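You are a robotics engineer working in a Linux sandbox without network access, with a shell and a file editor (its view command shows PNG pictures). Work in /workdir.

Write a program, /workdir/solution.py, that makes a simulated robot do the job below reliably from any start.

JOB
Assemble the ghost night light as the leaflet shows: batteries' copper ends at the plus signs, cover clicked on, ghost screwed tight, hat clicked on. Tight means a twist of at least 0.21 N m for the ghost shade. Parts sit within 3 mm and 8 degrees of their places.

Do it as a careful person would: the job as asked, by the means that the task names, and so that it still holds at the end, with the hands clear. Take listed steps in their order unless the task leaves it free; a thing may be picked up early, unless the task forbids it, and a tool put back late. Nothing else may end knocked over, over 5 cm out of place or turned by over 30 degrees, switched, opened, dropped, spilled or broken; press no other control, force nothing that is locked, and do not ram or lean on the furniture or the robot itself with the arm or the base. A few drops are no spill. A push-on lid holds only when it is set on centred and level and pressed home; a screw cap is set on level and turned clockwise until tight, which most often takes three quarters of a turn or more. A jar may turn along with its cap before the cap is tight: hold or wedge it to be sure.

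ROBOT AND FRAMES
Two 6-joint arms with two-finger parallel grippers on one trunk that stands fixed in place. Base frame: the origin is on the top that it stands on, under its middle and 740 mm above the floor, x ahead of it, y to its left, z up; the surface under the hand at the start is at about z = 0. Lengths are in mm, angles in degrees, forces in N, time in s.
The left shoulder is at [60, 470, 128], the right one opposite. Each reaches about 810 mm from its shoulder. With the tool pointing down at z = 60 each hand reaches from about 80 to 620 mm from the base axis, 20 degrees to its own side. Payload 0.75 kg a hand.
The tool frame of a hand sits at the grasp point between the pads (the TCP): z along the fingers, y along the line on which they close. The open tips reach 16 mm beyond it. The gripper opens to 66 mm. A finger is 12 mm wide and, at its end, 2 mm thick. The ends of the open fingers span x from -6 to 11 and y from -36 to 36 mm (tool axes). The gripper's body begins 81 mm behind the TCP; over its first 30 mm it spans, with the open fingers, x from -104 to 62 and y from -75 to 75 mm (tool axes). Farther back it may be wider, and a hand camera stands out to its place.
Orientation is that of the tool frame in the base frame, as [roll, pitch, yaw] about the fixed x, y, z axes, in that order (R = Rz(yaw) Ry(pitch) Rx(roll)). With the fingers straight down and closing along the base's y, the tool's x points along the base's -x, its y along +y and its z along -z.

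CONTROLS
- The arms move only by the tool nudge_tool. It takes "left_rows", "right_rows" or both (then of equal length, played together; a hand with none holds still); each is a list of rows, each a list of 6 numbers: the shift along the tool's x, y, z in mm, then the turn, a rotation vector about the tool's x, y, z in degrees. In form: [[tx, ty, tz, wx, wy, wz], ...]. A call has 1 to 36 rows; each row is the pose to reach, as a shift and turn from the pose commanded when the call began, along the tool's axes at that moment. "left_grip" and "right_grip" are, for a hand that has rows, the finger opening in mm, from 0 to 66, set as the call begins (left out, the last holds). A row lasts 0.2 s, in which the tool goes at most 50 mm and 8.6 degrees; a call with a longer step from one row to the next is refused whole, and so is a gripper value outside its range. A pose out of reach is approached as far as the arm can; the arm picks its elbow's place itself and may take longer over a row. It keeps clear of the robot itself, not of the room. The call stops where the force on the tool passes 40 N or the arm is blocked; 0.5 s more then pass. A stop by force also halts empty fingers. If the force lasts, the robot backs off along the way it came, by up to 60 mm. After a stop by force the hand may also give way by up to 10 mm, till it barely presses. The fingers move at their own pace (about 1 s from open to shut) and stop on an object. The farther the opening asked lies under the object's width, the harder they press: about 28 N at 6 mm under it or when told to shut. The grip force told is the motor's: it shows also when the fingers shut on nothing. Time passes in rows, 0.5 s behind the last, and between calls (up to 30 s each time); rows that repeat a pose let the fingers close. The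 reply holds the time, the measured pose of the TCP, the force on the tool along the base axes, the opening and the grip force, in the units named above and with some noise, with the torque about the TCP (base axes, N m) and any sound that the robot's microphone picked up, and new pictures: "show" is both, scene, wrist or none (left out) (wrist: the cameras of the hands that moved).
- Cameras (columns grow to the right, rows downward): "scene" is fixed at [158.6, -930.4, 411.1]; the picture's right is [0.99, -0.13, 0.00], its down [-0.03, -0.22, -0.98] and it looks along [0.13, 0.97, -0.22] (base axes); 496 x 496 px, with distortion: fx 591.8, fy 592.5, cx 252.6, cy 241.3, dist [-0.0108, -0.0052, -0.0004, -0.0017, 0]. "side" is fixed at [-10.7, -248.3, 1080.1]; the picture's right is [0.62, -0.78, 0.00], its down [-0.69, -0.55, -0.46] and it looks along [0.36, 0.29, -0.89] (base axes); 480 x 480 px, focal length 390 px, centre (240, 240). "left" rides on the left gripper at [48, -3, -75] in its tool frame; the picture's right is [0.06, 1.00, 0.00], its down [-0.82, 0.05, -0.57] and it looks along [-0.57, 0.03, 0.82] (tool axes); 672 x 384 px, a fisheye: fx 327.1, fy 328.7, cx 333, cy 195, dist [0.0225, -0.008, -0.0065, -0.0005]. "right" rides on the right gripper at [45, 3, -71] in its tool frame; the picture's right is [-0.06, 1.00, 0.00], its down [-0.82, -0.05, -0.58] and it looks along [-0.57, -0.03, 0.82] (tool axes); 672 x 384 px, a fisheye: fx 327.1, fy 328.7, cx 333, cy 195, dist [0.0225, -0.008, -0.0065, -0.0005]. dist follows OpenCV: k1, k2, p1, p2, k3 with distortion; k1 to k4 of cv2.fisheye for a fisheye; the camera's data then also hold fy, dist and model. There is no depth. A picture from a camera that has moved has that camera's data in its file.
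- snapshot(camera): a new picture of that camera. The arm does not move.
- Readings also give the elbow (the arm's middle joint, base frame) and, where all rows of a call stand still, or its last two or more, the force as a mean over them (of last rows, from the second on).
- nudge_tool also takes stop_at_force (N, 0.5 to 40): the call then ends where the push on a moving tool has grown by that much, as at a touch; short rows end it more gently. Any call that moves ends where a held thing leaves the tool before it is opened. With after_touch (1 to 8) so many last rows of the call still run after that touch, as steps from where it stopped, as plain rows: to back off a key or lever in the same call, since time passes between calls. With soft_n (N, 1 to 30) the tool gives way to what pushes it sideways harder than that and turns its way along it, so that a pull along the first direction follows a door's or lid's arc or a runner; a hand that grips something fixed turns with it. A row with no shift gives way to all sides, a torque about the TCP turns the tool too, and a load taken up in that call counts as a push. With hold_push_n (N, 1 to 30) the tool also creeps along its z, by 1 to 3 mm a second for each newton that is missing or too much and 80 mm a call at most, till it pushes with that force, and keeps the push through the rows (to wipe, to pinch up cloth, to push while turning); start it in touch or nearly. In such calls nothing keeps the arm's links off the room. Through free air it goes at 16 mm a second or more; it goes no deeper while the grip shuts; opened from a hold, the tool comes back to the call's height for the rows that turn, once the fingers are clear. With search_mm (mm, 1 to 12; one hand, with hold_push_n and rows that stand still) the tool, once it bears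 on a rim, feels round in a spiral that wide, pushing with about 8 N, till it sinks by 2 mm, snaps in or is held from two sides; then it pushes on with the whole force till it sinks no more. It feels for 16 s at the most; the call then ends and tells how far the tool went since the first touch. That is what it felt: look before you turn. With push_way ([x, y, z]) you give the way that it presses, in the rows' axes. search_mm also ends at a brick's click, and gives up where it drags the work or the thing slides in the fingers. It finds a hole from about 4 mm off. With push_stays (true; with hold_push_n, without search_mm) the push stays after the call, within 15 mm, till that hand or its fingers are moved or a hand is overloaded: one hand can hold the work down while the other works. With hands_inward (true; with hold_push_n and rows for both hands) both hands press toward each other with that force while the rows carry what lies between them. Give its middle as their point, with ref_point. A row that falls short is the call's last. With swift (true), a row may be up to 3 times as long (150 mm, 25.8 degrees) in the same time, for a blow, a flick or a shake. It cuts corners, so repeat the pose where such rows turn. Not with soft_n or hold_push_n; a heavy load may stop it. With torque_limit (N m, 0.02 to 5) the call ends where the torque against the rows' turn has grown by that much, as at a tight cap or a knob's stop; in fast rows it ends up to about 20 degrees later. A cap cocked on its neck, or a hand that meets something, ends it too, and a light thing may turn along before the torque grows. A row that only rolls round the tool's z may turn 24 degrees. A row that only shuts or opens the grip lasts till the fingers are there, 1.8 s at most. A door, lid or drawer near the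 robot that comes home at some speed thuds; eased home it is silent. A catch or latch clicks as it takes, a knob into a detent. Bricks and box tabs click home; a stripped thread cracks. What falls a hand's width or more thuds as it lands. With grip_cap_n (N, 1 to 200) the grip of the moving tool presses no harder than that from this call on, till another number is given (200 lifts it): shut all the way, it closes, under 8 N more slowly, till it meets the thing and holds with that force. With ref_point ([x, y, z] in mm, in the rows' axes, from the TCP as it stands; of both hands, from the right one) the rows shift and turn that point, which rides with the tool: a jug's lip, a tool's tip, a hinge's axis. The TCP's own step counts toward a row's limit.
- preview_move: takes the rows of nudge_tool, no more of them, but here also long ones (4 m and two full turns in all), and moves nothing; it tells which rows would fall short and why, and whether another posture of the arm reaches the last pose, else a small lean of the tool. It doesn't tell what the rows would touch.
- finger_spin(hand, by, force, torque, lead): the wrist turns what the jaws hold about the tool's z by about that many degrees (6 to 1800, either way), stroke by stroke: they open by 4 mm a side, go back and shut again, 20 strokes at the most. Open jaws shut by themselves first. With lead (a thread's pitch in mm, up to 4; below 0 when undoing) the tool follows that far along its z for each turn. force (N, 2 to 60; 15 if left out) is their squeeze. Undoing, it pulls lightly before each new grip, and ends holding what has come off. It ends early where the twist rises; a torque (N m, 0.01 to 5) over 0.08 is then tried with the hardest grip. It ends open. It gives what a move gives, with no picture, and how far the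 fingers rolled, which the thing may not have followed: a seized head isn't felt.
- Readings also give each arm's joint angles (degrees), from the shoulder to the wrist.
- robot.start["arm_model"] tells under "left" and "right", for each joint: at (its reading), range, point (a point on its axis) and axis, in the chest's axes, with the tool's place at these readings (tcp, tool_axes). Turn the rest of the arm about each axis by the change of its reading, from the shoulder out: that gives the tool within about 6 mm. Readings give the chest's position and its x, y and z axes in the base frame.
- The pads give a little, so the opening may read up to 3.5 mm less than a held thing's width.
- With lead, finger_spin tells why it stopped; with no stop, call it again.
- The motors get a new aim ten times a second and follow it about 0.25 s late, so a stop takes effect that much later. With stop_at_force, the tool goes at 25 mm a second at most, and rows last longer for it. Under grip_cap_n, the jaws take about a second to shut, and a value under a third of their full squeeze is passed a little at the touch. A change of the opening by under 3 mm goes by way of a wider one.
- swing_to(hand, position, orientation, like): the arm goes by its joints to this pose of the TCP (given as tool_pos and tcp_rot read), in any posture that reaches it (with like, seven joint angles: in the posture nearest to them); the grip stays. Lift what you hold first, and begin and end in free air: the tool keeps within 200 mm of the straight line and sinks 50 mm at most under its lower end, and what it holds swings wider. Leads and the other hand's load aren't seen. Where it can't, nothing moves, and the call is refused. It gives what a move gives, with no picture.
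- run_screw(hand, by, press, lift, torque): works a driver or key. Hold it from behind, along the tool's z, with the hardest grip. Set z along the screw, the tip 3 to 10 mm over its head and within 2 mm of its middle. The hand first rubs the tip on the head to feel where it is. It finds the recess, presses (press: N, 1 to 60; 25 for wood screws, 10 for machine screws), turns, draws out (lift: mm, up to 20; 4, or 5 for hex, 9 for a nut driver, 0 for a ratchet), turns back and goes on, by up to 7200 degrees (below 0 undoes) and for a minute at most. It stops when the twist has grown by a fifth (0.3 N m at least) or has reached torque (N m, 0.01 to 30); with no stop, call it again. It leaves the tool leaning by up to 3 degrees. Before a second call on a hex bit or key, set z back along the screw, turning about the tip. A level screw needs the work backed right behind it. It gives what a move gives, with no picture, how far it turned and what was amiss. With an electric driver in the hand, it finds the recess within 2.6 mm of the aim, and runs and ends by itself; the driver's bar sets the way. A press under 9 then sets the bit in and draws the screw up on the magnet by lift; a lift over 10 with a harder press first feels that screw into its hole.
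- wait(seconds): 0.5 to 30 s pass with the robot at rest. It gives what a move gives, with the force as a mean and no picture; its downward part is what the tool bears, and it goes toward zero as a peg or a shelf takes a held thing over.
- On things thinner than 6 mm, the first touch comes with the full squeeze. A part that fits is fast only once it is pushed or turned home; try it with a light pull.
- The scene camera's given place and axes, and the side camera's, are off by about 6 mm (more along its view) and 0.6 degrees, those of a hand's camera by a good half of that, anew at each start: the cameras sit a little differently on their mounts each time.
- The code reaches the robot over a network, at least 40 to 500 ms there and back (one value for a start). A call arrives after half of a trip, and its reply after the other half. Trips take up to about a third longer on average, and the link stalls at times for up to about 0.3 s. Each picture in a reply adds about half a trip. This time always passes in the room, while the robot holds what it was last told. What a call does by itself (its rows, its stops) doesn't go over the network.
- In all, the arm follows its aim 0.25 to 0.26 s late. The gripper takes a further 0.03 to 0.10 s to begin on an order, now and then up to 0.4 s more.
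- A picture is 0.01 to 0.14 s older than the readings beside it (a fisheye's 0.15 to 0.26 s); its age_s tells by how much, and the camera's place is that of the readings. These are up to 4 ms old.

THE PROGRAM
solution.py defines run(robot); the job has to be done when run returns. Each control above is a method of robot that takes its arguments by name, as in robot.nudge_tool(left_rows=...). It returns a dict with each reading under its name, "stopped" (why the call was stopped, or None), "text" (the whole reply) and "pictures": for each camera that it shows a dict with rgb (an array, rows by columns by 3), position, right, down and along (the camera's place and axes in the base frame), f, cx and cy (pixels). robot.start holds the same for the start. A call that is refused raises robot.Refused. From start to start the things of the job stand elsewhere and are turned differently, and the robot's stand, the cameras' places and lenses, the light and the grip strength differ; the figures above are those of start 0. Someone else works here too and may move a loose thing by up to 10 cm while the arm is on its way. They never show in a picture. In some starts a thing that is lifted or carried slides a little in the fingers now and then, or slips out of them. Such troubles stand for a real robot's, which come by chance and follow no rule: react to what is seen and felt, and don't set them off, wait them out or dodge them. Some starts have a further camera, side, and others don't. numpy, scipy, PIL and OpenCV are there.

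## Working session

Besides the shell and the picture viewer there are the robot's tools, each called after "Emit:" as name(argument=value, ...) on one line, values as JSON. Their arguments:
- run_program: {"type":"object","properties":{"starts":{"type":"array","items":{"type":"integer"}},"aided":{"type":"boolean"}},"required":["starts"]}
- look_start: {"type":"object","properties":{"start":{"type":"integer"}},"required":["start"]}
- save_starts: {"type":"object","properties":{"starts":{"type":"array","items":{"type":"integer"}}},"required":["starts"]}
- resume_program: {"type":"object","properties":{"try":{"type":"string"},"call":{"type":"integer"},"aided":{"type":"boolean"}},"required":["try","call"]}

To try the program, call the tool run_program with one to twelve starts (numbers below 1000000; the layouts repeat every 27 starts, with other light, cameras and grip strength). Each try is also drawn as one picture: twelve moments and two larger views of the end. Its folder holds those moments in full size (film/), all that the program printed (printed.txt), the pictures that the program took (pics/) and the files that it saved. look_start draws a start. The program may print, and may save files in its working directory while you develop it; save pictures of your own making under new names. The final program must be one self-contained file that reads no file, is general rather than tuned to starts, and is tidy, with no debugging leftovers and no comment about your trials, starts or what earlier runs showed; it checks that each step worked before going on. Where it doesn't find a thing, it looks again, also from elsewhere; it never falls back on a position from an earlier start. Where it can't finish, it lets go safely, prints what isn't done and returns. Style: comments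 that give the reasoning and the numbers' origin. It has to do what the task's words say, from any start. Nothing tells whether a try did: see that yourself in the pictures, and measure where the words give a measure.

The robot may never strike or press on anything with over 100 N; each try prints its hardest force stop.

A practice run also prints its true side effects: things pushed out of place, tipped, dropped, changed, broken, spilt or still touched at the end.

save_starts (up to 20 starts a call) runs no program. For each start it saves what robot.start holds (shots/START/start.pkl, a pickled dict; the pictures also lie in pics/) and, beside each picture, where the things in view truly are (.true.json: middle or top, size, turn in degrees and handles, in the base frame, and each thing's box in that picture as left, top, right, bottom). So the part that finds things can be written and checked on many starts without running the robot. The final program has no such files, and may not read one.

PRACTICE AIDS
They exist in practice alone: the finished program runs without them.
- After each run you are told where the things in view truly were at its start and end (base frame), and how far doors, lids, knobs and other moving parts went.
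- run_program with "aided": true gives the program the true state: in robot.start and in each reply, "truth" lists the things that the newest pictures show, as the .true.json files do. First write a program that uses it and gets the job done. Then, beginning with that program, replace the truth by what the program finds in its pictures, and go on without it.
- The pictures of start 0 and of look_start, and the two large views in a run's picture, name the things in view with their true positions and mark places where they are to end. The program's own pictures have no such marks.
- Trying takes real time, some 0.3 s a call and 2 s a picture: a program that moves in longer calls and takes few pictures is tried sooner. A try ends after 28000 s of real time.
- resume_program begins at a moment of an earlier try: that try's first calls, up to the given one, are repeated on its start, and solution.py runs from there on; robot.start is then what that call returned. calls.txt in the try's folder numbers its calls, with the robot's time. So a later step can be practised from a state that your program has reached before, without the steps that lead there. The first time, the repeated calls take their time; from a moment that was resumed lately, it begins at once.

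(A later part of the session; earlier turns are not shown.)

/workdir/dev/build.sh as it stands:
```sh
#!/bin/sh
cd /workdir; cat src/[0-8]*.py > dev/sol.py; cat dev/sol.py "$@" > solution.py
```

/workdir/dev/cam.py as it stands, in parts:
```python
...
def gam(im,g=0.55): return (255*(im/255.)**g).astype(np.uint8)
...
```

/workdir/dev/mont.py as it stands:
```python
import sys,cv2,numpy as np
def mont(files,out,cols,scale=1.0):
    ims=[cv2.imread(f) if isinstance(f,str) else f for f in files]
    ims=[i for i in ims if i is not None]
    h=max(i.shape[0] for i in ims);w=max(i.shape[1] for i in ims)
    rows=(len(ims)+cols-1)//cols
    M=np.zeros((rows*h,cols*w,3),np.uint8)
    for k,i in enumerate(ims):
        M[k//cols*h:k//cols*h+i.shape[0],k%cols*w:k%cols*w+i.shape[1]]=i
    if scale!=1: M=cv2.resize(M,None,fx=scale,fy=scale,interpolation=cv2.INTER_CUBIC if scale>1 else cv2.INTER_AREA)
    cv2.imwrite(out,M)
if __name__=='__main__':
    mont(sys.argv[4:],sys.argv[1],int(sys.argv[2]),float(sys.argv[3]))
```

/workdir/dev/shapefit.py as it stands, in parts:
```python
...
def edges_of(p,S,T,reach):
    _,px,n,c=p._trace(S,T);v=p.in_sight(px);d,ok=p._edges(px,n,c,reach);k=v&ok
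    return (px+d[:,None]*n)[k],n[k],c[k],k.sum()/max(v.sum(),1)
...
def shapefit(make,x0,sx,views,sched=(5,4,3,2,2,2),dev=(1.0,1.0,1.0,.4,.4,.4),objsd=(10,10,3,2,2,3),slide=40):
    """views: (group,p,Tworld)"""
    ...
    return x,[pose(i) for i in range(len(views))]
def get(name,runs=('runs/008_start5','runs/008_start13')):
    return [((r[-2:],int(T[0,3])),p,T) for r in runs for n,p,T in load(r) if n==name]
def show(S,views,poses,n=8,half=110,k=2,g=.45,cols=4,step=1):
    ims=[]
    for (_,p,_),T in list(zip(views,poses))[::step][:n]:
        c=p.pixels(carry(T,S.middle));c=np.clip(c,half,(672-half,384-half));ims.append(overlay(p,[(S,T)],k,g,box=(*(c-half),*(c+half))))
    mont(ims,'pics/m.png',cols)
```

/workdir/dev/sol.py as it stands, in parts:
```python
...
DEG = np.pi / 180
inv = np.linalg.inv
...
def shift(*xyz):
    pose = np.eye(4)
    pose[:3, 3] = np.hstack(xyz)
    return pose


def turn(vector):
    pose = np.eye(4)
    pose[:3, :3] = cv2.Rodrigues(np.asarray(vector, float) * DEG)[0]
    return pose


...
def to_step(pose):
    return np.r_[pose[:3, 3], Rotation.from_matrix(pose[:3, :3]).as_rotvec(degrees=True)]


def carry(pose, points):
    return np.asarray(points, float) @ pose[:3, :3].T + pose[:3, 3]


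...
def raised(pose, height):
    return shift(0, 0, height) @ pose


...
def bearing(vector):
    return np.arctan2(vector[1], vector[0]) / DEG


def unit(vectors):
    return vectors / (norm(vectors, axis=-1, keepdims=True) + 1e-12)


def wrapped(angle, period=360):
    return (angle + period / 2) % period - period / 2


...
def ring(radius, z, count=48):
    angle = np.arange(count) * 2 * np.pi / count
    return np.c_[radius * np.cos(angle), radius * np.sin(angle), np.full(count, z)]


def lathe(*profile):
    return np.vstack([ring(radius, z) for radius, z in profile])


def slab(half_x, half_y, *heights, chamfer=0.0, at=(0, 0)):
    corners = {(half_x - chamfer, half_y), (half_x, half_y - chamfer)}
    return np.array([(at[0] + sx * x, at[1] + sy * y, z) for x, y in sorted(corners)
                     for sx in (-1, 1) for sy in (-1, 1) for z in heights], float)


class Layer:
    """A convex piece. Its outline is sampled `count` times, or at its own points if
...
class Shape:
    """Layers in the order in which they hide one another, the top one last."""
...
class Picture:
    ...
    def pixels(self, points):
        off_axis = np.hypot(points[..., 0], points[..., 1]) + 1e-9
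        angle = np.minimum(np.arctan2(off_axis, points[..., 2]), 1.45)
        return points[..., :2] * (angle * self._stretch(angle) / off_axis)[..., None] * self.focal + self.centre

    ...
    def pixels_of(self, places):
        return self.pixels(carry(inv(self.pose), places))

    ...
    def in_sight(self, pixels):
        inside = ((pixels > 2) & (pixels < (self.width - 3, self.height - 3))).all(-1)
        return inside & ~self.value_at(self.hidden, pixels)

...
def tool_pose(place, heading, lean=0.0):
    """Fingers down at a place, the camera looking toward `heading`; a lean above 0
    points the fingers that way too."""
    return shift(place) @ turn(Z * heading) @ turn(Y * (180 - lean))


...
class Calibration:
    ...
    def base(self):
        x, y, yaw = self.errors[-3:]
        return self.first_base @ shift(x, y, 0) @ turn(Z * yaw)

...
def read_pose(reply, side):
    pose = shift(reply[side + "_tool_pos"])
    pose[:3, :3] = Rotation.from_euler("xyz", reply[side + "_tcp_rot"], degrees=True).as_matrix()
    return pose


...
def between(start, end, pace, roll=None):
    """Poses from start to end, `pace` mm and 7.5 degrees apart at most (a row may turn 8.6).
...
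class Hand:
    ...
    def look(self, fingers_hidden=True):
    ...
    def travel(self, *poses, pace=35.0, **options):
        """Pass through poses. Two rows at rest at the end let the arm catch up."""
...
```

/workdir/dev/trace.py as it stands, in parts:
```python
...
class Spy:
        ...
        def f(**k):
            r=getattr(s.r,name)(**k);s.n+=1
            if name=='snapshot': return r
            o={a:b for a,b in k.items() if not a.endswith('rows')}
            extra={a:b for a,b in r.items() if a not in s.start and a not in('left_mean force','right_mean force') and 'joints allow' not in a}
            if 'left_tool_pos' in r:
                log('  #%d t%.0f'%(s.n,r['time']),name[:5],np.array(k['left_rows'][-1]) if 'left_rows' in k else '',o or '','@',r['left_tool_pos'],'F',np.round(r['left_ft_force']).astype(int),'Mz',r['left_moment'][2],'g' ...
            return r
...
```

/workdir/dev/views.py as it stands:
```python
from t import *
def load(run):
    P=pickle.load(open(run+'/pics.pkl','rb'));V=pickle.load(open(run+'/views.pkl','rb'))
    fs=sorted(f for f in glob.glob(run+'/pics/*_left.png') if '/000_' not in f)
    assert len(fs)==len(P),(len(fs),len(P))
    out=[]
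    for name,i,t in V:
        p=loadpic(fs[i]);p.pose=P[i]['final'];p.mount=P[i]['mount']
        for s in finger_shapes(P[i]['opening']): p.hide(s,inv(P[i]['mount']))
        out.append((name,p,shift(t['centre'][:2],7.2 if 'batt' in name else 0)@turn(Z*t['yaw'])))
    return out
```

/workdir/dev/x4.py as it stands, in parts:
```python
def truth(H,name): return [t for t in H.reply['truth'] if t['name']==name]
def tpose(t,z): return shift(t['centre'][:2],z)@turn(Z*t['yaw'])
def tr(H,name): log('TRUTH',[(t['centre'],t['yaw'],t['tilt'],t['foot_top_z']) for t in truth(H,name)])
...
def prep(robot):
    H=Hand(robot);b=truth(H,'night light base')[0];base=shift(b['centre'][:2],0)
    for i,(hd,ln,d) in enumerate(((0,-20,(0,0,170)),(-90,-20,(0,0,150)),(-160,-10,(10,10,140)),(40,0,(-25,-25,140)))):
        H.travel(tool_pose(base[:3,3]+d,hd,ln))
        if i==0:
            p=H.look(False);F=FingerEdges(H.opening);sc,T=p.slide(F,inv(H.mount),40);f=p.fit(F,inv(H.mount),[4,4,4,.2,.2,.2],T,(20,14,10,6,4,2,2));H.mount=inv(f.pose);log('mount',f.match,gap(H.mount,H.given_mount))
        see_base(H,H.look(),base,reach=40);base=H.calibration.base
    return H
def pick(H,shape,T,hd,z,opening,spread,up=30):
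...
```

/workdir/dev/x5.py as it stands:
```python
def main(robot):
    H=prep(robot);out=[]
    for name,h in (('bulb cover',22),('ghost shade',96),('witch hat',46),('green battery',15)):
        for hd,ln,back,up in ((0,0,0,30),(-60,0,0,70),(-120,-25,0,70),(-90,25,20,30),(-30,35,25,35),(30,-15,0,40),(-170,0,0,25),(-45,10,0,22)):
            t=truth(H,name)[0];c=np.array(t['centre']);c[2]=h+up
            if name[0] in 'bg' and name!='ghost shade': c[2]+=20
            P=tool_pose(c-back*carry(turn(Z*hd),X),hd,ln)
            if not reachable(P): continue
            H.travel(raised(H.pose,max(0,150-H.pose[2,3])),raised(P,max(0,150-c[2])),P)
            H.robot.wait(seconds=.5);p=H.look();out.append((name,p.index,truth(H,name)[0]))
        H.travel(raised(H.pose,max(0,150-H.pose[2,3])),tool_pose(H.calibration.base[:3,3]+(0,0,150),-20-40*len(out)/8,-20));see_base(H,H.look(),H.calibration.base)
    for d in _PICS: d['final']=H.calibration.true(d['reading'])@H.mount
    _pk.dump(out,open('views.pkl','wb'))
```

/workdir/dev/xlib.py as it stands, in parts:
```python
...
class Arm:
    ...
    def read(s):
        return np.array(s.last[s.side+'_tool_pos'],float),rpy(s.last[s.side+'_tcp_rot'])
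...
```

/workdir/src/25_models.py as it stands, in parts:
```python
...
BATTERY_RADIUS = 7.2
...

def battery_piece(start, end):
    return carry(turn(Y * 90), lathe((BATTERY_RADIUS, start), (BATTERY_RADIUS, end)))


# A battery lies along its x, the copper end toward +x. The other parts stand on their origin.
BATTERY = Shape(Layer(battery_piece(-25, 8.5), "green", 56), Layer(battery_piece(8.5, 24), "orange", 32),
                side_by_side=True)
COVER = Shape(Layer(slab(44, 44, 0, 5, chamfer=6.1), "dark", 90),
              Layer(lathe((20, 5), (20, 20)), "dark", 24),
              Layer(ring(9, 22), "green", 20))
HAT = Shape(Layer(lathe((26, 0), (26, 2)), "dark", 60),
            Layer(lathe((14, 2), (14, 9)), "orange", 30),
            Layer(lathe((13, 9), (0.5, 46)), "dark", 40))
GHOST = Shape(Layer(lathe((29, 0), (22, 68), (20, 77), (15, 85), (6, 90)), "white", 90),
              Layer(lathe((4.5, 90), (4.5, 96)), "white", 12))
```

View /workdir/pics/m.png

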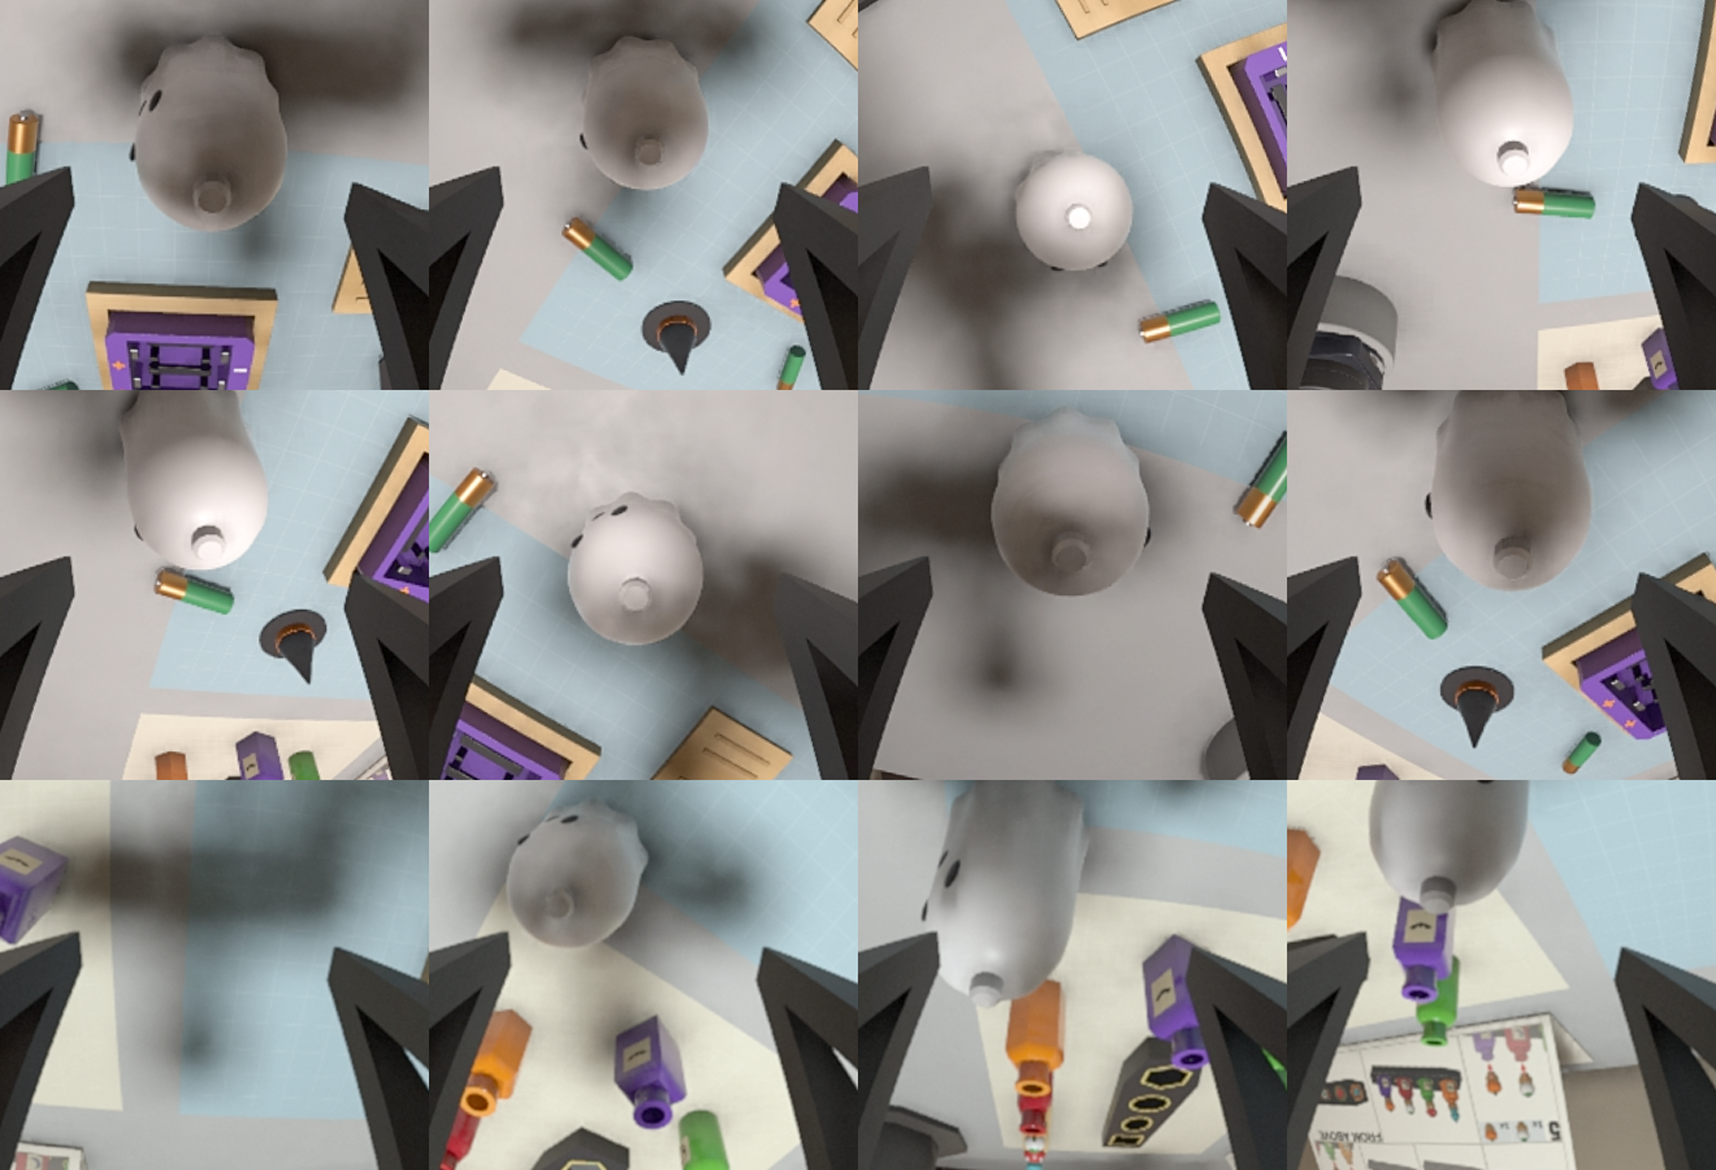

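```bash
cd /workdir && cat > /tmp/c.py <<'E'
from shapefit import *
def make(x,N=8):
    r0,a,ph,a2,r1,r2,zc,hz,rp,zp=x
    t=np.arange(96)*2*np.pi/96;c=np.cos(N*(t-ph*DEG));r=r0+a*c+a2*(2*c*c-1)
    hem=np.c_[r*np.cos(t),r*np.sin(t),0*t]
    dome=[(r2*np.cos(u),zc+hz*np.sin(u)) for u in np.linspace(0,1.45,10)]
    return Shape(Layer(hem,"white",None,lambda p,eye:(unit(p[:,:2])@unit(eye[:2]))>.45),
       Layer(lathe((r1,25),*dome),"white",80,lambda p,eye:p[:,2]>26),Layer(lathe((rp,89),(rp,zp)),"white",16,lambda p,eye:p[:,2]>90))
V=get('ghost shade');V=[v for v in V if v[0]!=('13',316)]
if __name__=='__main__':
  for N,ph in ((7,0),(7,13),(7,26),(8,0),(8,11),(8,22),(8,33)):
    print(N,ph)
    x,P=shapefit(lambda x:make(x,N),[28.5,2,ph,0,26,24,66,24,4.5,96],[2,1,10,.5,2,2,5,4,1,3],V,sched=(6,4,3,2,2),objsd=(10,10,3,1,1,1))
    S=Shape(*make(x,N).layers[:1]);print('hem',np.mean([edges_of(v[1],S,T,1)[3] for v,T in zip(V,P)]))
E
./py /tmp/c.py | grep -v -e '^sd' -e '^g'
```

```text
7 0
x [28.58  1.65 -0.56  0.07 27.03 25.18 64.47 30.59  4.45 97.78] 
hem 0.4657957402075049
7 13
x [29.17  1.56  8.88  0.01 27.3  25.41 60.32 31.45  4.23 95.48] 
hem 0.5399748747984042
7 26
x [28.71  1.43 25.79 -0.09 26.53 25.41 60.92 30.52  4.35 95.52] 
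hem 0.40806100217864927
8 0
x [28.9   1.34 -1.6  -0.13 27.92 25.71 60.33 33.41  4.3  96.83] 
hem 0.4668538324420677
8 11
x [29.27  1.44 13.97 -0.03 27.69 25.51 60.85 31.43  4.19 96.17] 
hem 0.4756579998770668
8 22
x [29.04  1.52 22.27  0.03 26.98 25.09 64.49 30.03  4.44 97.59] 
hem 0.5605783323430382
8 33
x [28.96  1.46 28.71  0.02 26.86 25.27 61.3  31.03  4.26 95.83] 
hem 0.5540298495793852
```

```bash
cd /workdir && cat > /tmp/d.py <<'E'
import sys;sys.path.insert(0,'/tmp')
from c import *
def mk(x):
    r1,r2,zc,hz,rp,zp,z0=x
    dome=[(r2*np.cos(u),zc+hz*np.sin(u)) for u in np.linspace(0,1.45,10)]
    return Shape(Layer(lathe((r1,25),*dome),"white",80,lambda p,eye:p[:,2]>26),Layer(lathe((rp,z0),(rp,zp)),"white",16,lambda p,eye:p[:,2]>0))
x,P=shapefit(mk,[26,25,62,28,4.5,96,91],[2,2,5,4,1,.3,2],V,sched=(6,4,3,2,2),objsd=(10,10,1.5,.5,.5,1))
show(mk(x),V,P,8,100,2,g=.7);A=cv2.imread('pics/m.png')
# unwrap the ground plane round the hem
ims=[]
for v,T in list(zip(V,P))[:8]:
    th,r=np.meshgrid(np.arange(-180,180,.45)*DEG,np.arange(36,22,-.15))
    px=v[1].pixels(carry(T,np.stack([r*np.cos(th),r*np.sin(th),0*r],-1)));im=cv2.remap(gam(v[1].bgr,.6),px.astype(np.float32),None,cv2.INTER_CUBIC)
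    for a in range(0,800,100): im[:6,a]=(0,0,255)
    im[40,::10]=(0,255,0);im[67,::10]=(0,255,0)
    ims.append(im)
mont(ims,'pics/n.png',2);cv2.imwrite('pics/m.png',np.vstack([A,cv2.imread('pics/n.png')]))
E
./py /tmp/d.py
```

```text
x [28.09 25.88 59.62 32.21  4.35 96.13 90.85] 
sd [0.13 0.13 0.62 0.68 0.05 0.29 0.41] med 0.36
g {('13', 248): array([ 14.6 , -12.63,   0.27,   0.05,   0.31,  -0.01]), ('t5', 145): array([ 6.75,  2.18,  1.3 , -0.18, -0.6 ,  0.09])} dev rms [0.43 0.82 1.03 0.29 0.25 0.01]
```

View /workdir/pics/m.png

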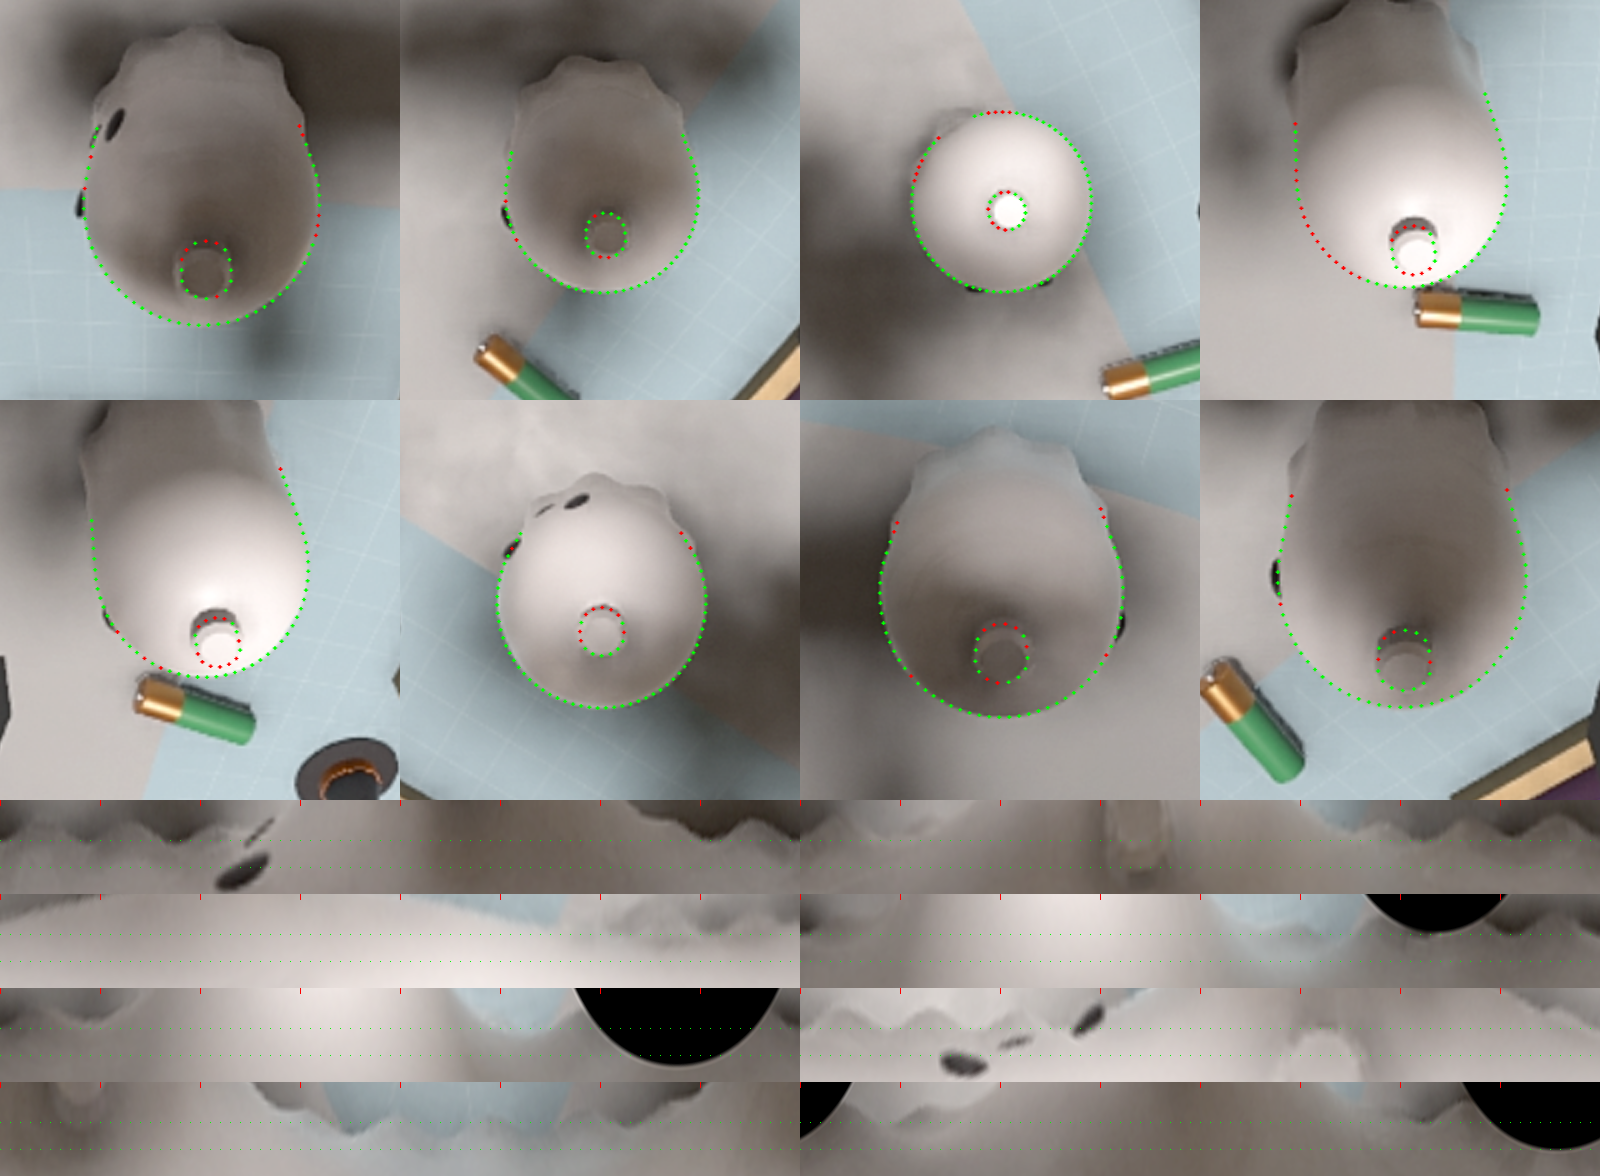

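```bash
cd /workdir && cat > /tmp/d.py <<'E'
from shapefit import *
V=get('ghost shade');V=[v for v in V if v[0]!=('13',316)]
def mk(x):
    r0,a,ph,r1,r2,zc,hz,rp,zp,z0,rq=x
    t=np.arange(72)*2*np.pi/72;c=np.cos(9*(t-ph*DEG));r=r0+a*c
    hem=np.c_[r*np.cos(t),r*np.sin(t),0*t]
    dome=[(r2*np.cos(u),zc+hz*np.sin(u)) for u in np.linspace(0,1.4,10)]
    return Shape(Layer(hem,"white",None,lambda p,eye:(unit(p[:,:2])@unit(eye[:2]))>.45),Layer(lathe((r1,32),*dome),"white",80,lambda p,eye:p[:,2]>33),Layer(lathe((rp,z0),(rp,zp-1.5),(rq,zp)),"white",16,lambda p,eye:p[:,2]>0))
x,P=shapefit(mk,[31.5,1.5,-90,27.5,26,62,26,5,96,87.5,4],[1,1,3,2,2,3,2,.5,.3,1,.5],V,sched=(5,4,3,2,2,2),objsd=(10,10,1.5,.5,.5,1))
show(mk(x),V,P,8,100,2,g=.7);A=cv2.imread('pics/m.png')
def mb(x):
    r,x0,x1,x2=x
    pc=lambda a,b:carry(turn(Y*90),lathe((r,a),(r,b)))
    return Shape(Layer(pc(x0,x1),"green",56),Layer(pc(x1,x2),"orange",32),side_by_side=True)
V=get('green battery')
x,P=shapefit(mb,[7.2,-25,8.5,24],[1,.01,2,2],V,objsd=(10,10,3,.01,1,3))
show(mb(x),V,P,8,66,3,g=.7,step=2);B=cv2.imread('pics/m.png');mont([A,B],'pics/m.png',1)
E
./py /tmp/d.py
```

```text
x [ 30.96   1.47 -81.29  27.87  26.06  58.35  33.85   5.    95.83  89.15   4.13] 
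sd [0.13 0.06 0.47 0.1  0.12 0.54 0.62 0.04 0.26 0.32 0.13] med 0.31
g {('13', 248): array([ 15.24, -13.2 ,   0.71,   0.32,   0.1 ,   0.24]), ('t5', 145): array([ 6.01,  2.1 ,  1.12, -0.27,  0.04,  0.38])} dev rms [0.31 0.38 0.58 0.2  0.2  0.03]
x [  6.66 -25.     7.91  23.52] 
sd [0.03 0.01 0.14 0.2 ] med 0.22
g {('13', 234): array([16.3 ,  3.48, -0.39,  0.  , -0.17, -1.73]), ('t5', 372): array([2.32, 6.14, 1.1 , 0.  , 0.08, 0.26])} dev rms [0.35 0.25 0.4  0.01 0.09 0.11]
```

View /workdir/pics/m.png

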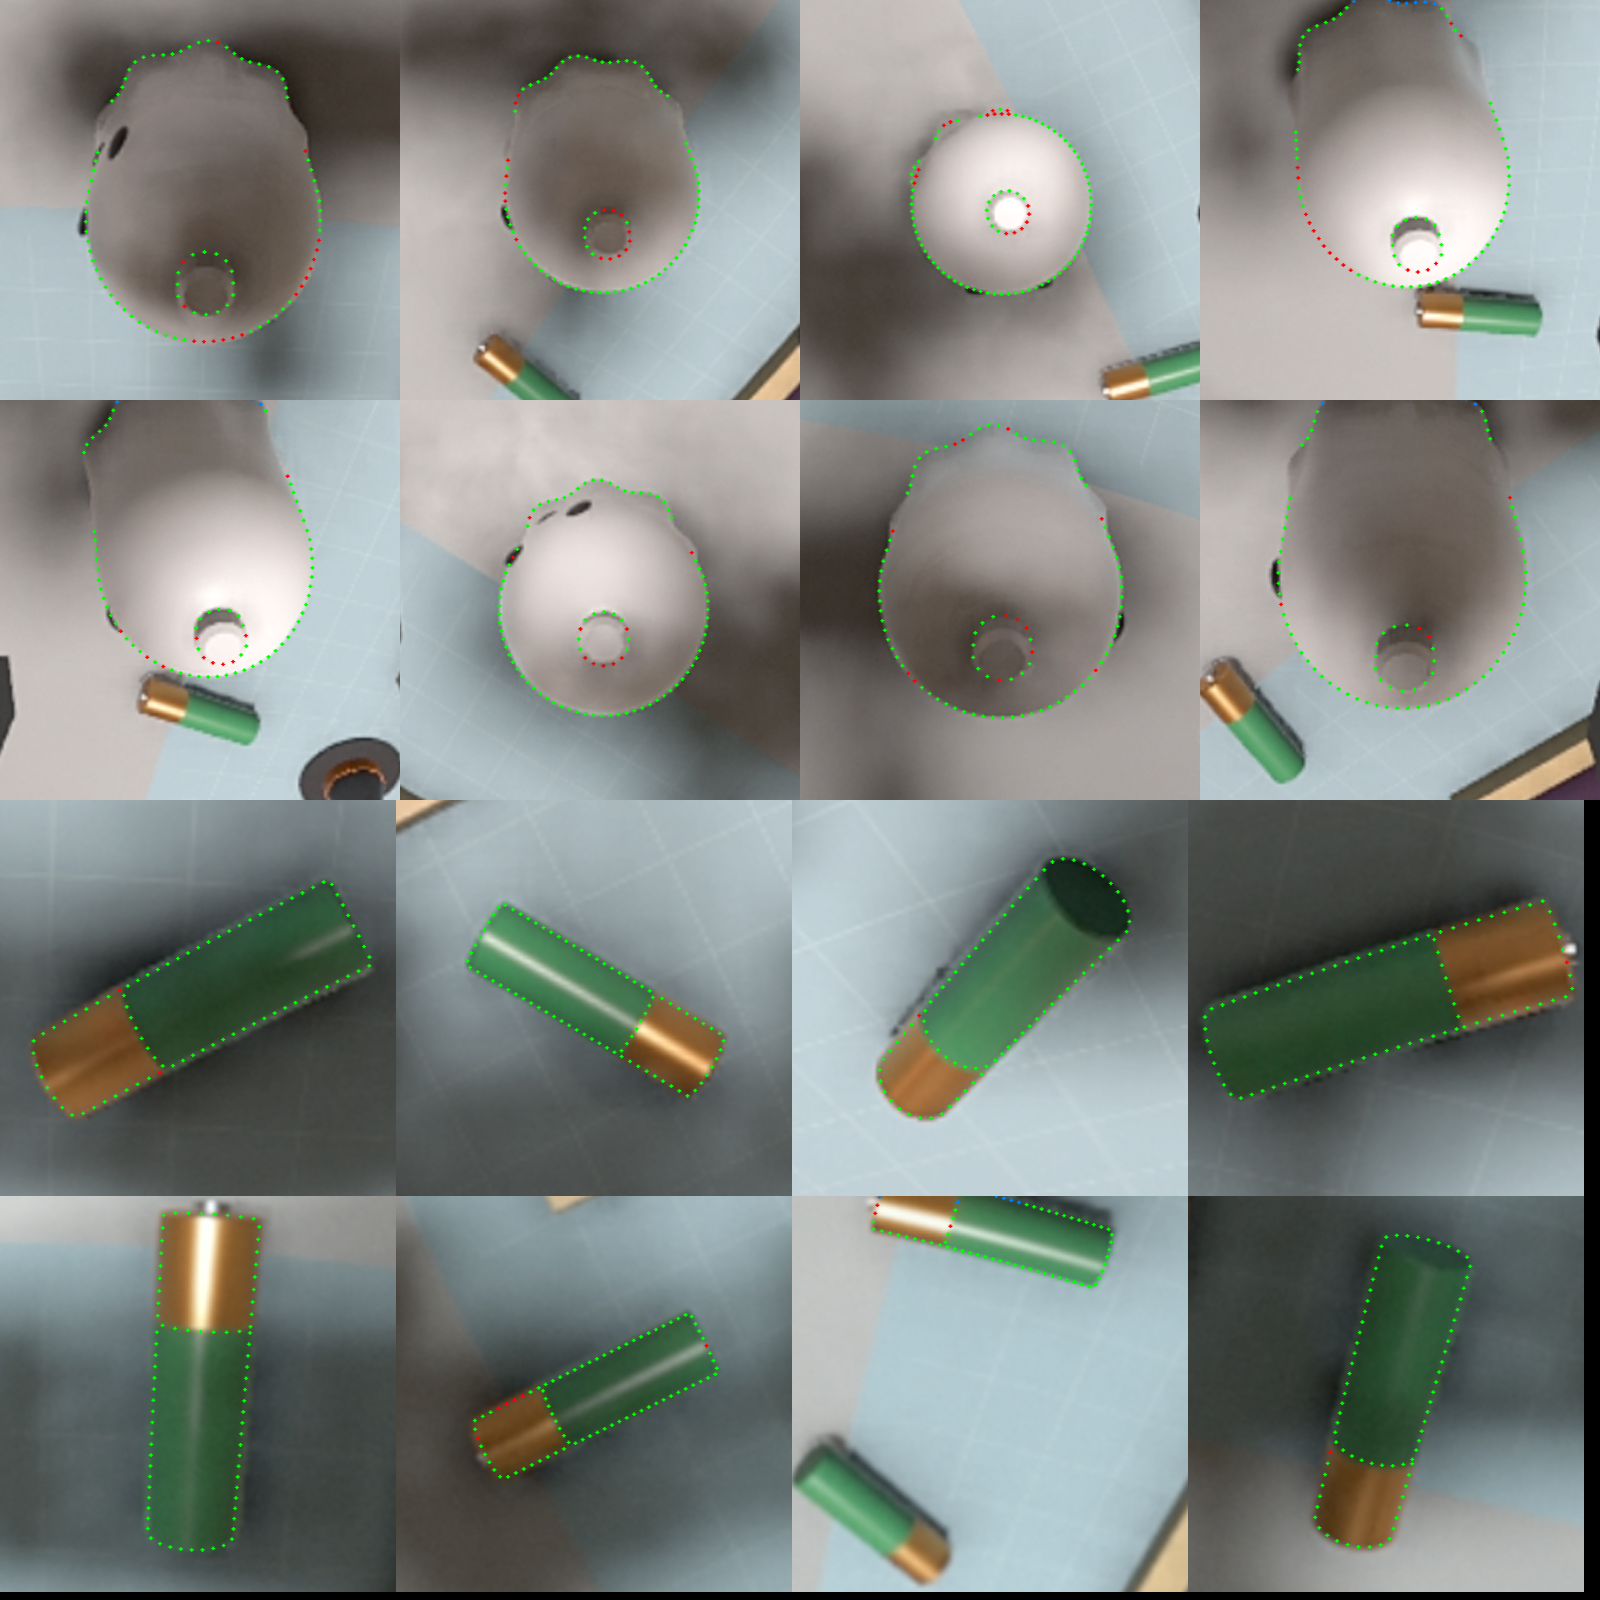

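```bash
cd /workdir && cat > /tmp/d.py <<'E'
from shapefit import *
V=get('ghost shade');V=[v for v in V if v[0]!=('13',316)]
# side views of the ghost from other parts' pictures
for r in ('runs/008_start5','runs/008_start13'):
    L=load(r);T=[T for n,p,T in L if n=='ghost shade'][-1]
    for n,p,_ in L:
        if n in('witch hat','green battery') and p.in_sight(p.pixels_of(carry(T,[(0,0,0),(0,0,96)]))).all(): V.append(((r[-2:],int(T[0,3])),p,T))
print(len(V))
def mk(x):
    r0,a,ph,r1,r2,r3,hz,e,rp,zp,z0=x
    t=np.arange(72)*2*np.pi/72;c=np.cos(9*(t-ph*DEG));r=r0+a*c
    hem=np.c_[r*np.cos(t),r*np.sin(t),0*t]
    dome=[(r3*np.cos(u)**e,66+hz*np.sin(u)) for u in np.linspace(0,1.4,10)]
    return Shape(Layer(hem,"white",None,lambda p,eye:(unit(p[:,:2])@unit(eye[:2]))>.45),Layer(lathe((r1,30),(r2,50),*dome),"white",80,lambda p,eye:p[:,2]>31),Layer(lathe((rp,z0),(rp,zp-1.5),(4,zp)),"white",16,lambda p,eye:p[:,2]>0))
x,P=shapefit(mk,[31,1.5,-81,28,26.5,25,24,1,5,96,89],[1,1,3,2,2,2,3,.2,.5,.3,1],V,sched=(5,4,3,2,2,2),objsd=(10,10,1.5,.5,.5,1))
print([round(edges_of(v[1],mk(x),T,1)[3],2) for v,T in zip(V,P)])
E
./py /tmp/d.py
```

```text
24
x [ 30.82   1.53 -80.92  27.59  26.8   24.99  26.64   1.19   4.97  96.73  89.84] 
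sd [0.1  0.04 0.33 0.12 0.07 0.07 0.34 0.05 0.03 0.17 0.18] med 0.34
g {('13', 248): array([ 15.23, -13.49,   0.29,   0.32,   0.05,  -0.09]), ('t5', 145): array([ 5.78,  2.28,  0.76, -0.26,  0.08,  0.39])} dev rms [0.56 0.48 0.73 0.19 0.2  0.04]
[np.float64(0.93), np.float64(0.9), np.float64(0.83), np.float64(0.79), np.float64(0.91), np.float64(0.93), np.float64(0.84), np.float64(0.9), np.float64(0.0), np.float64(0.89), np.float64(0.87), np.float64(0.9), np.float64(0.89), np.float64(0.82), np.float64(0.84), np.float64(0.92), np.float64(0.83), np.float64(0.95), np.float64(0.92), np.float64(0.81), np.float64(0.24), np.float64(0.97), np.float64(0.93), np.float64(0.96)]
```

```bash
cd /workdir && ./py - <<'E'
s=open('src/25_models.py').read()
i=s.index("\ndef battery_piece")
s=s[:i]+'''def battery_piece(start, end):
    # The colour fades into the gloss half a millimetre short of the true rim.
    return carry(turn(Y * 90), lathe((BATTERY_RADIUS - 0.5, start), (BATTERY_RADIUS - 0.5, end)))


def near_side(points, eye):
    return unit(points[:, :2]) @ unit(eye[:2]) > 0.45


# A battery lies along its x, the copper end toward +x. The other parts stand on their origin.
BATTERY = Shape(Layer(battery_piece(-25, 7.9), "green", 56), Layer(battery_piece(7.9, 23.5), "orange", 32),
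                side_by_side=True)
COVER = Shape(Layer(slab(44, 44, 4, 8, chamfer=6.1), "dark", 90),
              Layer(lathe((20, 8), (20, 22)), "dark", 0),
              Layer(ring(9.6, 22.4), "green", 30))
HAT = Shape(Layer(lathe((25.9, 0), (25.9, 2.6)), "dark", 60),
            Layer(lathe((14.7, 2.6), (14.7, 9)), "orange", 30, near_side),
            Layer(lathe((13.2, 9), (0.6, 46.3)), "dark", 40))
# The ghost's hem has nine flutes.
HEM = ring(30.9, 0, 72) * (1 + 0.05 * np.cos(np.arange(72) * np.pi / 4))[:, None]
GHOST = Shape(Layer(HEM, "white", None, near_side),
              Layer(lathe((27.6, 30), (26.8, 50), (25, 66), (23.7, 73.9), (22, 77.6), (19.9, 81), (17.2, 84.1),
                          (14.2, 86.8), (7.5, 90.5)), "white", 80, lambda p, eye: p[:, 2] > 31),
              Layer(lathe((5, 89.7), (5, 95), (4, 96.5)), "white", 16, lambda p, eye: p[:, 2] > 0))
'''
open('src/25_models.py','w').write(s)
E
cat > dev/x6.py <<'E'
def rmove(H,T):
    cur=getattr(H,'raim',None)
    if cur is None: cur=read_pose(H.reply,'right')
    A=between(cur,T,35);H.robot.nudge_tool(right_rows=[to_step(inv(cur)@a).tolist() for a in A]);H.raim=T
def toff(H): return H.calibration.base[:3,3]-np.r_[truth(H,'night light base')[0]['centre'][:2],0]
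def main(robot):
    H=prep(robot);off=shift(toff(H))
    held=pick(H,COVER,off@tpose(truth(H,'bulb cover')[0],0),lambda T:wrapped(bearing(T[:,0])+45,90)-45,27,60,[8,8,1.5,2,2,10])
    tr(H,'bulb cover')
    H.travel(raised(H.pose,120),tool_pose((330,70,240),-90,65),pace=20)
    rmove(H,tool_pose((330,-400,220),90,0));rmove(H,tool_pose((330,-90,200),90,65))
    robot.wait(seconds=1);robot.snapshot(camera='right');tr(H,'bulb cover');H.look()
    H.travel(tool_pose((330,70,240),-90,25),pace=20);robot.snapshot(camera='right')
    H.travel(tool_pose((330,70,240),-90,0),pace=20);robot.snapshot(camera='right')
    H.travel(tool_pose((330,70,240),0,0),pace=20);robot.snapshot(camera='right')
E
dev/build.sh dev/trace.py dev/x4.py dev/x6.py
```

```text
(no output)
```

Emit:
run_program(starts=[5], aided=true)

```text
start 5: the program ran to its end; ended at 50 s after 32 calls; force stops 0; side effects: nl lid is still touched; picture: runs/009_start5/film.png
truly, at the start (base frame, mm): green battery middle [372.0, 79.0, 7.0], turned -57.0 degrees; green battery middle [174.0, 99.0, 7.0], turned 167.0 degrees; bulb cover middle [337.0, 384.0, 11.0], turned -67.0 degrees; ghost shade middle [145.0, 193.0, 48.0], turned -21.0 degrees; witch hat middle [260.0, 66.0, 23.0], turned 100.0 degrees; potion stand middle [316.0, -297.0, 10.0], turned -90.0 degrees; eyeball stopper middle [211.0, -359.0, 25.0], turned -90.0 degrees; night light base middle [311.0, 183.0, 15.0], turned -90.0 degrees; leaflet middle [595.0, -297.0, 133.0], turned -90.0 degrees; leaflet middle [576.0, 276.0, 133.0], turned -86.0 degrees; pumpkin stopper middle [211.0, -315.0, 26.0], turned -90.0 degrees; oval potion bottle middle [211.0, -212.0, 35.0], turned -110.0 degrees; round potion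 bottle middle [366.0, -132.0, 35.0], turned -70.0 degrees; six-sided potion bottle middle [211.0, -137.0, 35.0], turned -75.0 degrees; square potion bottle middle [291.0, -92.0, 35.0], turned -115.0 degrees
truly, at the end (base frame, mm): green battery middle [372.0, 79.0, 7.0], turned -57.0 degrees; green battery middle [174.0, 99.0, 7.0], turned 167.0 degrees; bulb cover middle [321.0, 68.0, 223.0], turned 0.0 degrees; ghost shade middle [145.0, 193.0, 48.0], turned -21.0 degrees; witch hat middle [260.0, 66.0, 23.0], turned 100.0 degrees; square potion bottle middle [291.0, -92.0, 35.0], turned -115.0 degrees; round potion bottle middle [366.0, -132.0, 35.0], turned -70.0 degrees; six-sided potion bottle middle [211.0, -137.0, 35.0], turned -75.0 degrees; oval potion bottle middle [211.0, -212.0, 35.0], turned -110.0 degrees; night light base middle [311.0, 183.0, 15.0], turned -90.0 degrees; potion stand middle [316.0, -297.0, 10.0], turned -90.0 degrees; pumpkin stopper middle [211.0, -315.0, 26.0], turned -90.0 degrees; eyeball stopper middle [211.0, -359.0, 25.0], turned -90.0 degrees; leaflet middle [595.0, -297.0, 133.0], turned -90.0 degrees; leaflet middle [576.0, 276.0, 133.0], turned -86.0 degrees
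```

```bash
cd /workdir && grep -v '#' runs/009_start5/log.txt | cut -c1-200; grep grip runs/009_start5/log.txt | cut -c1-200; cat > dev/lp.py <<'E'
import sys,glob,cv2
from mont import mont
from cam import gam
run=sys.argv[1];sel=sys.argv[2];cols=int(sys.argv[3]) if len(sys.argv)>3 else 3;sc=float(sys.argv[4]) if len(sys.argv)>4 else .75;g=float(sys.argv[5]) if len(sys.argv)>5 else .55
fs=sorted(f for f in glob.glob('runs/'+run+'/pics/*.png') if '/000_' not in f);fs.sort(key=lambda f:int(f.split('/')[-1].split('_')[0]))
I=list(range(len(fs)));I=sum([eval('I[%s]'%s) if ':' in s else [I[int(s)]] for s in sel.split(',')],[])
ims=[]
for i in I:
    im=gam(cv2.imread(fs[i]),g);cv2.putText(im,'%d %s'%(i,fs[i].split('/')[-1][:-4]),(5,20),0,.6,(0,255,255),2);ims.append(im)
mont(ims,'pics/m.png',cols,sc)
E
./py dev/lp.py 009_start5 -6: 2 1.1 .4
```

```text
mount 0.9381443298969072 [ 0.2 -1.2  2.7 -0.4 -0.  -0.1]
base 1 [-3.   8.8  2.9  1.5  2.   1.5] 1.0 1.0
base 2 [ 1.1 -0.8  0.1 -0.3 -0.9 -0.4] 1.0 1.0
base 3 [ 0.5  0.8  0.2 -0.1 -0.2  0. ] 1.0 1.0
base 4 [ 0.6 -0.9  0.2 -0.2 -0.1  0.1] 1.0 0.97
see 5 [-0.5 -0.1 -0.4 -0.  -0.2 -0.2] 1.0 0.78
see 6 [-0.  -0.2  0.2  0.1 -0.  -0.1] 0.95 0.76
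see 7 [-0.2 -0.2  0.1  0.1  0.1 -0.1] 0.9 0.7
held [ -2.4   0.2 -26.1   0.2  -0.1  -0. ]
see 8 [-0.4  0.3  0.  -0.   0.3  0.1] 0.9 0.67
held [ -1.6   0.2 -26.   -0.1   0.    0.1]
TRUTH [([334.0, 384.0, 63.0], -67.0, 1, [51.0, 75.0])]
TRUTH [([325.0, 60.0, 232.0], -90.0, 64, [188.0, 276.0])]
  #10 t20 nudge [-184.4  130.1   56.5    0.9    0.4  106.8] {'left_grip': 60.0} @ [341.4, 383.3, 92.1] F [ 0 -1  6] Mz 0.02 g 60.0 0.1  
  #18 t28 nudge [-2.   1.  -3.7 -0.7 -0.4 -0.1] {'left_grip': 0.0} @ [337.2, 383.6, 26.5] F [2 0 0] Mz 0.03 g 39.6 25.4  
```

View /workdir/pics/m.png

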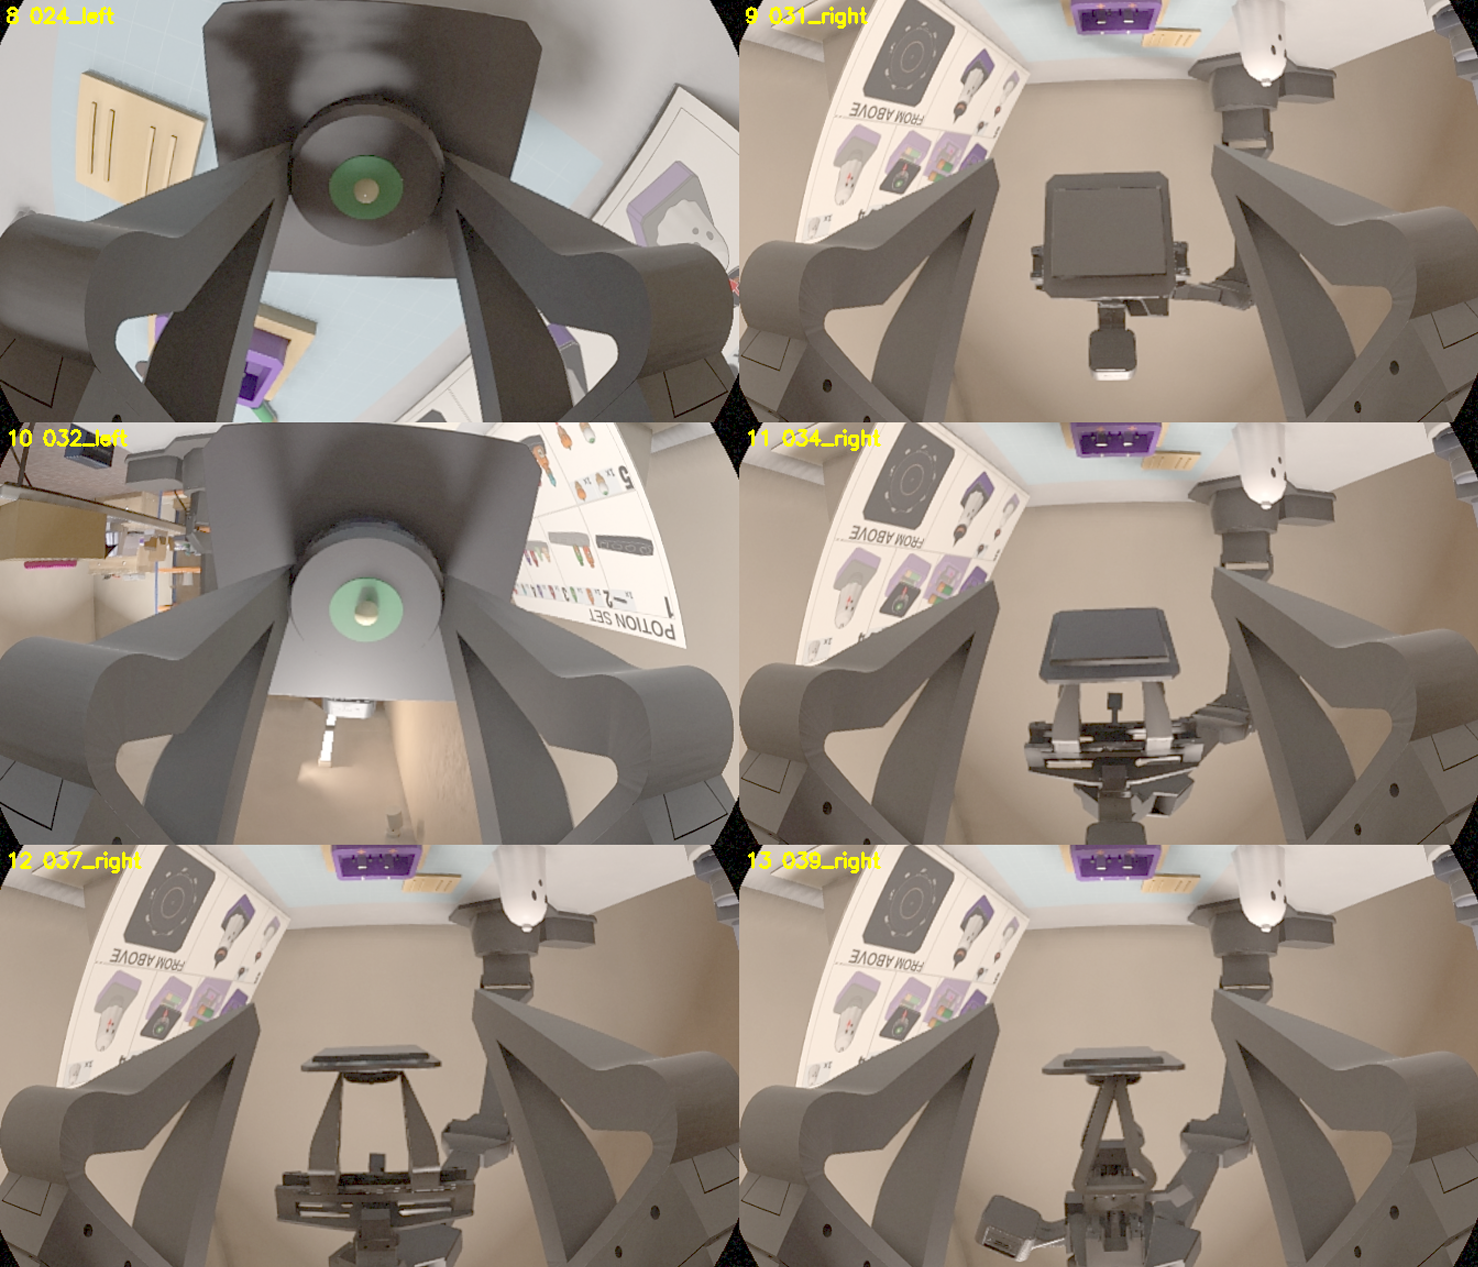

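```bash
cd /workdir && ./py -c "
import cv2
from mont import mont
from cam import gam
a=[cv2.resize(gam(cv2.imread('runs/009_start5/pics/0%d_right.png'%i),.35)[140:290,260:420],None,fx=4.5,fy=4.5,interpolation=cv2.INTER_CUBIC) for i in (31,34,37,39)]
mont(a,'pics/m.png',2)"
```

```text
(no output)
```

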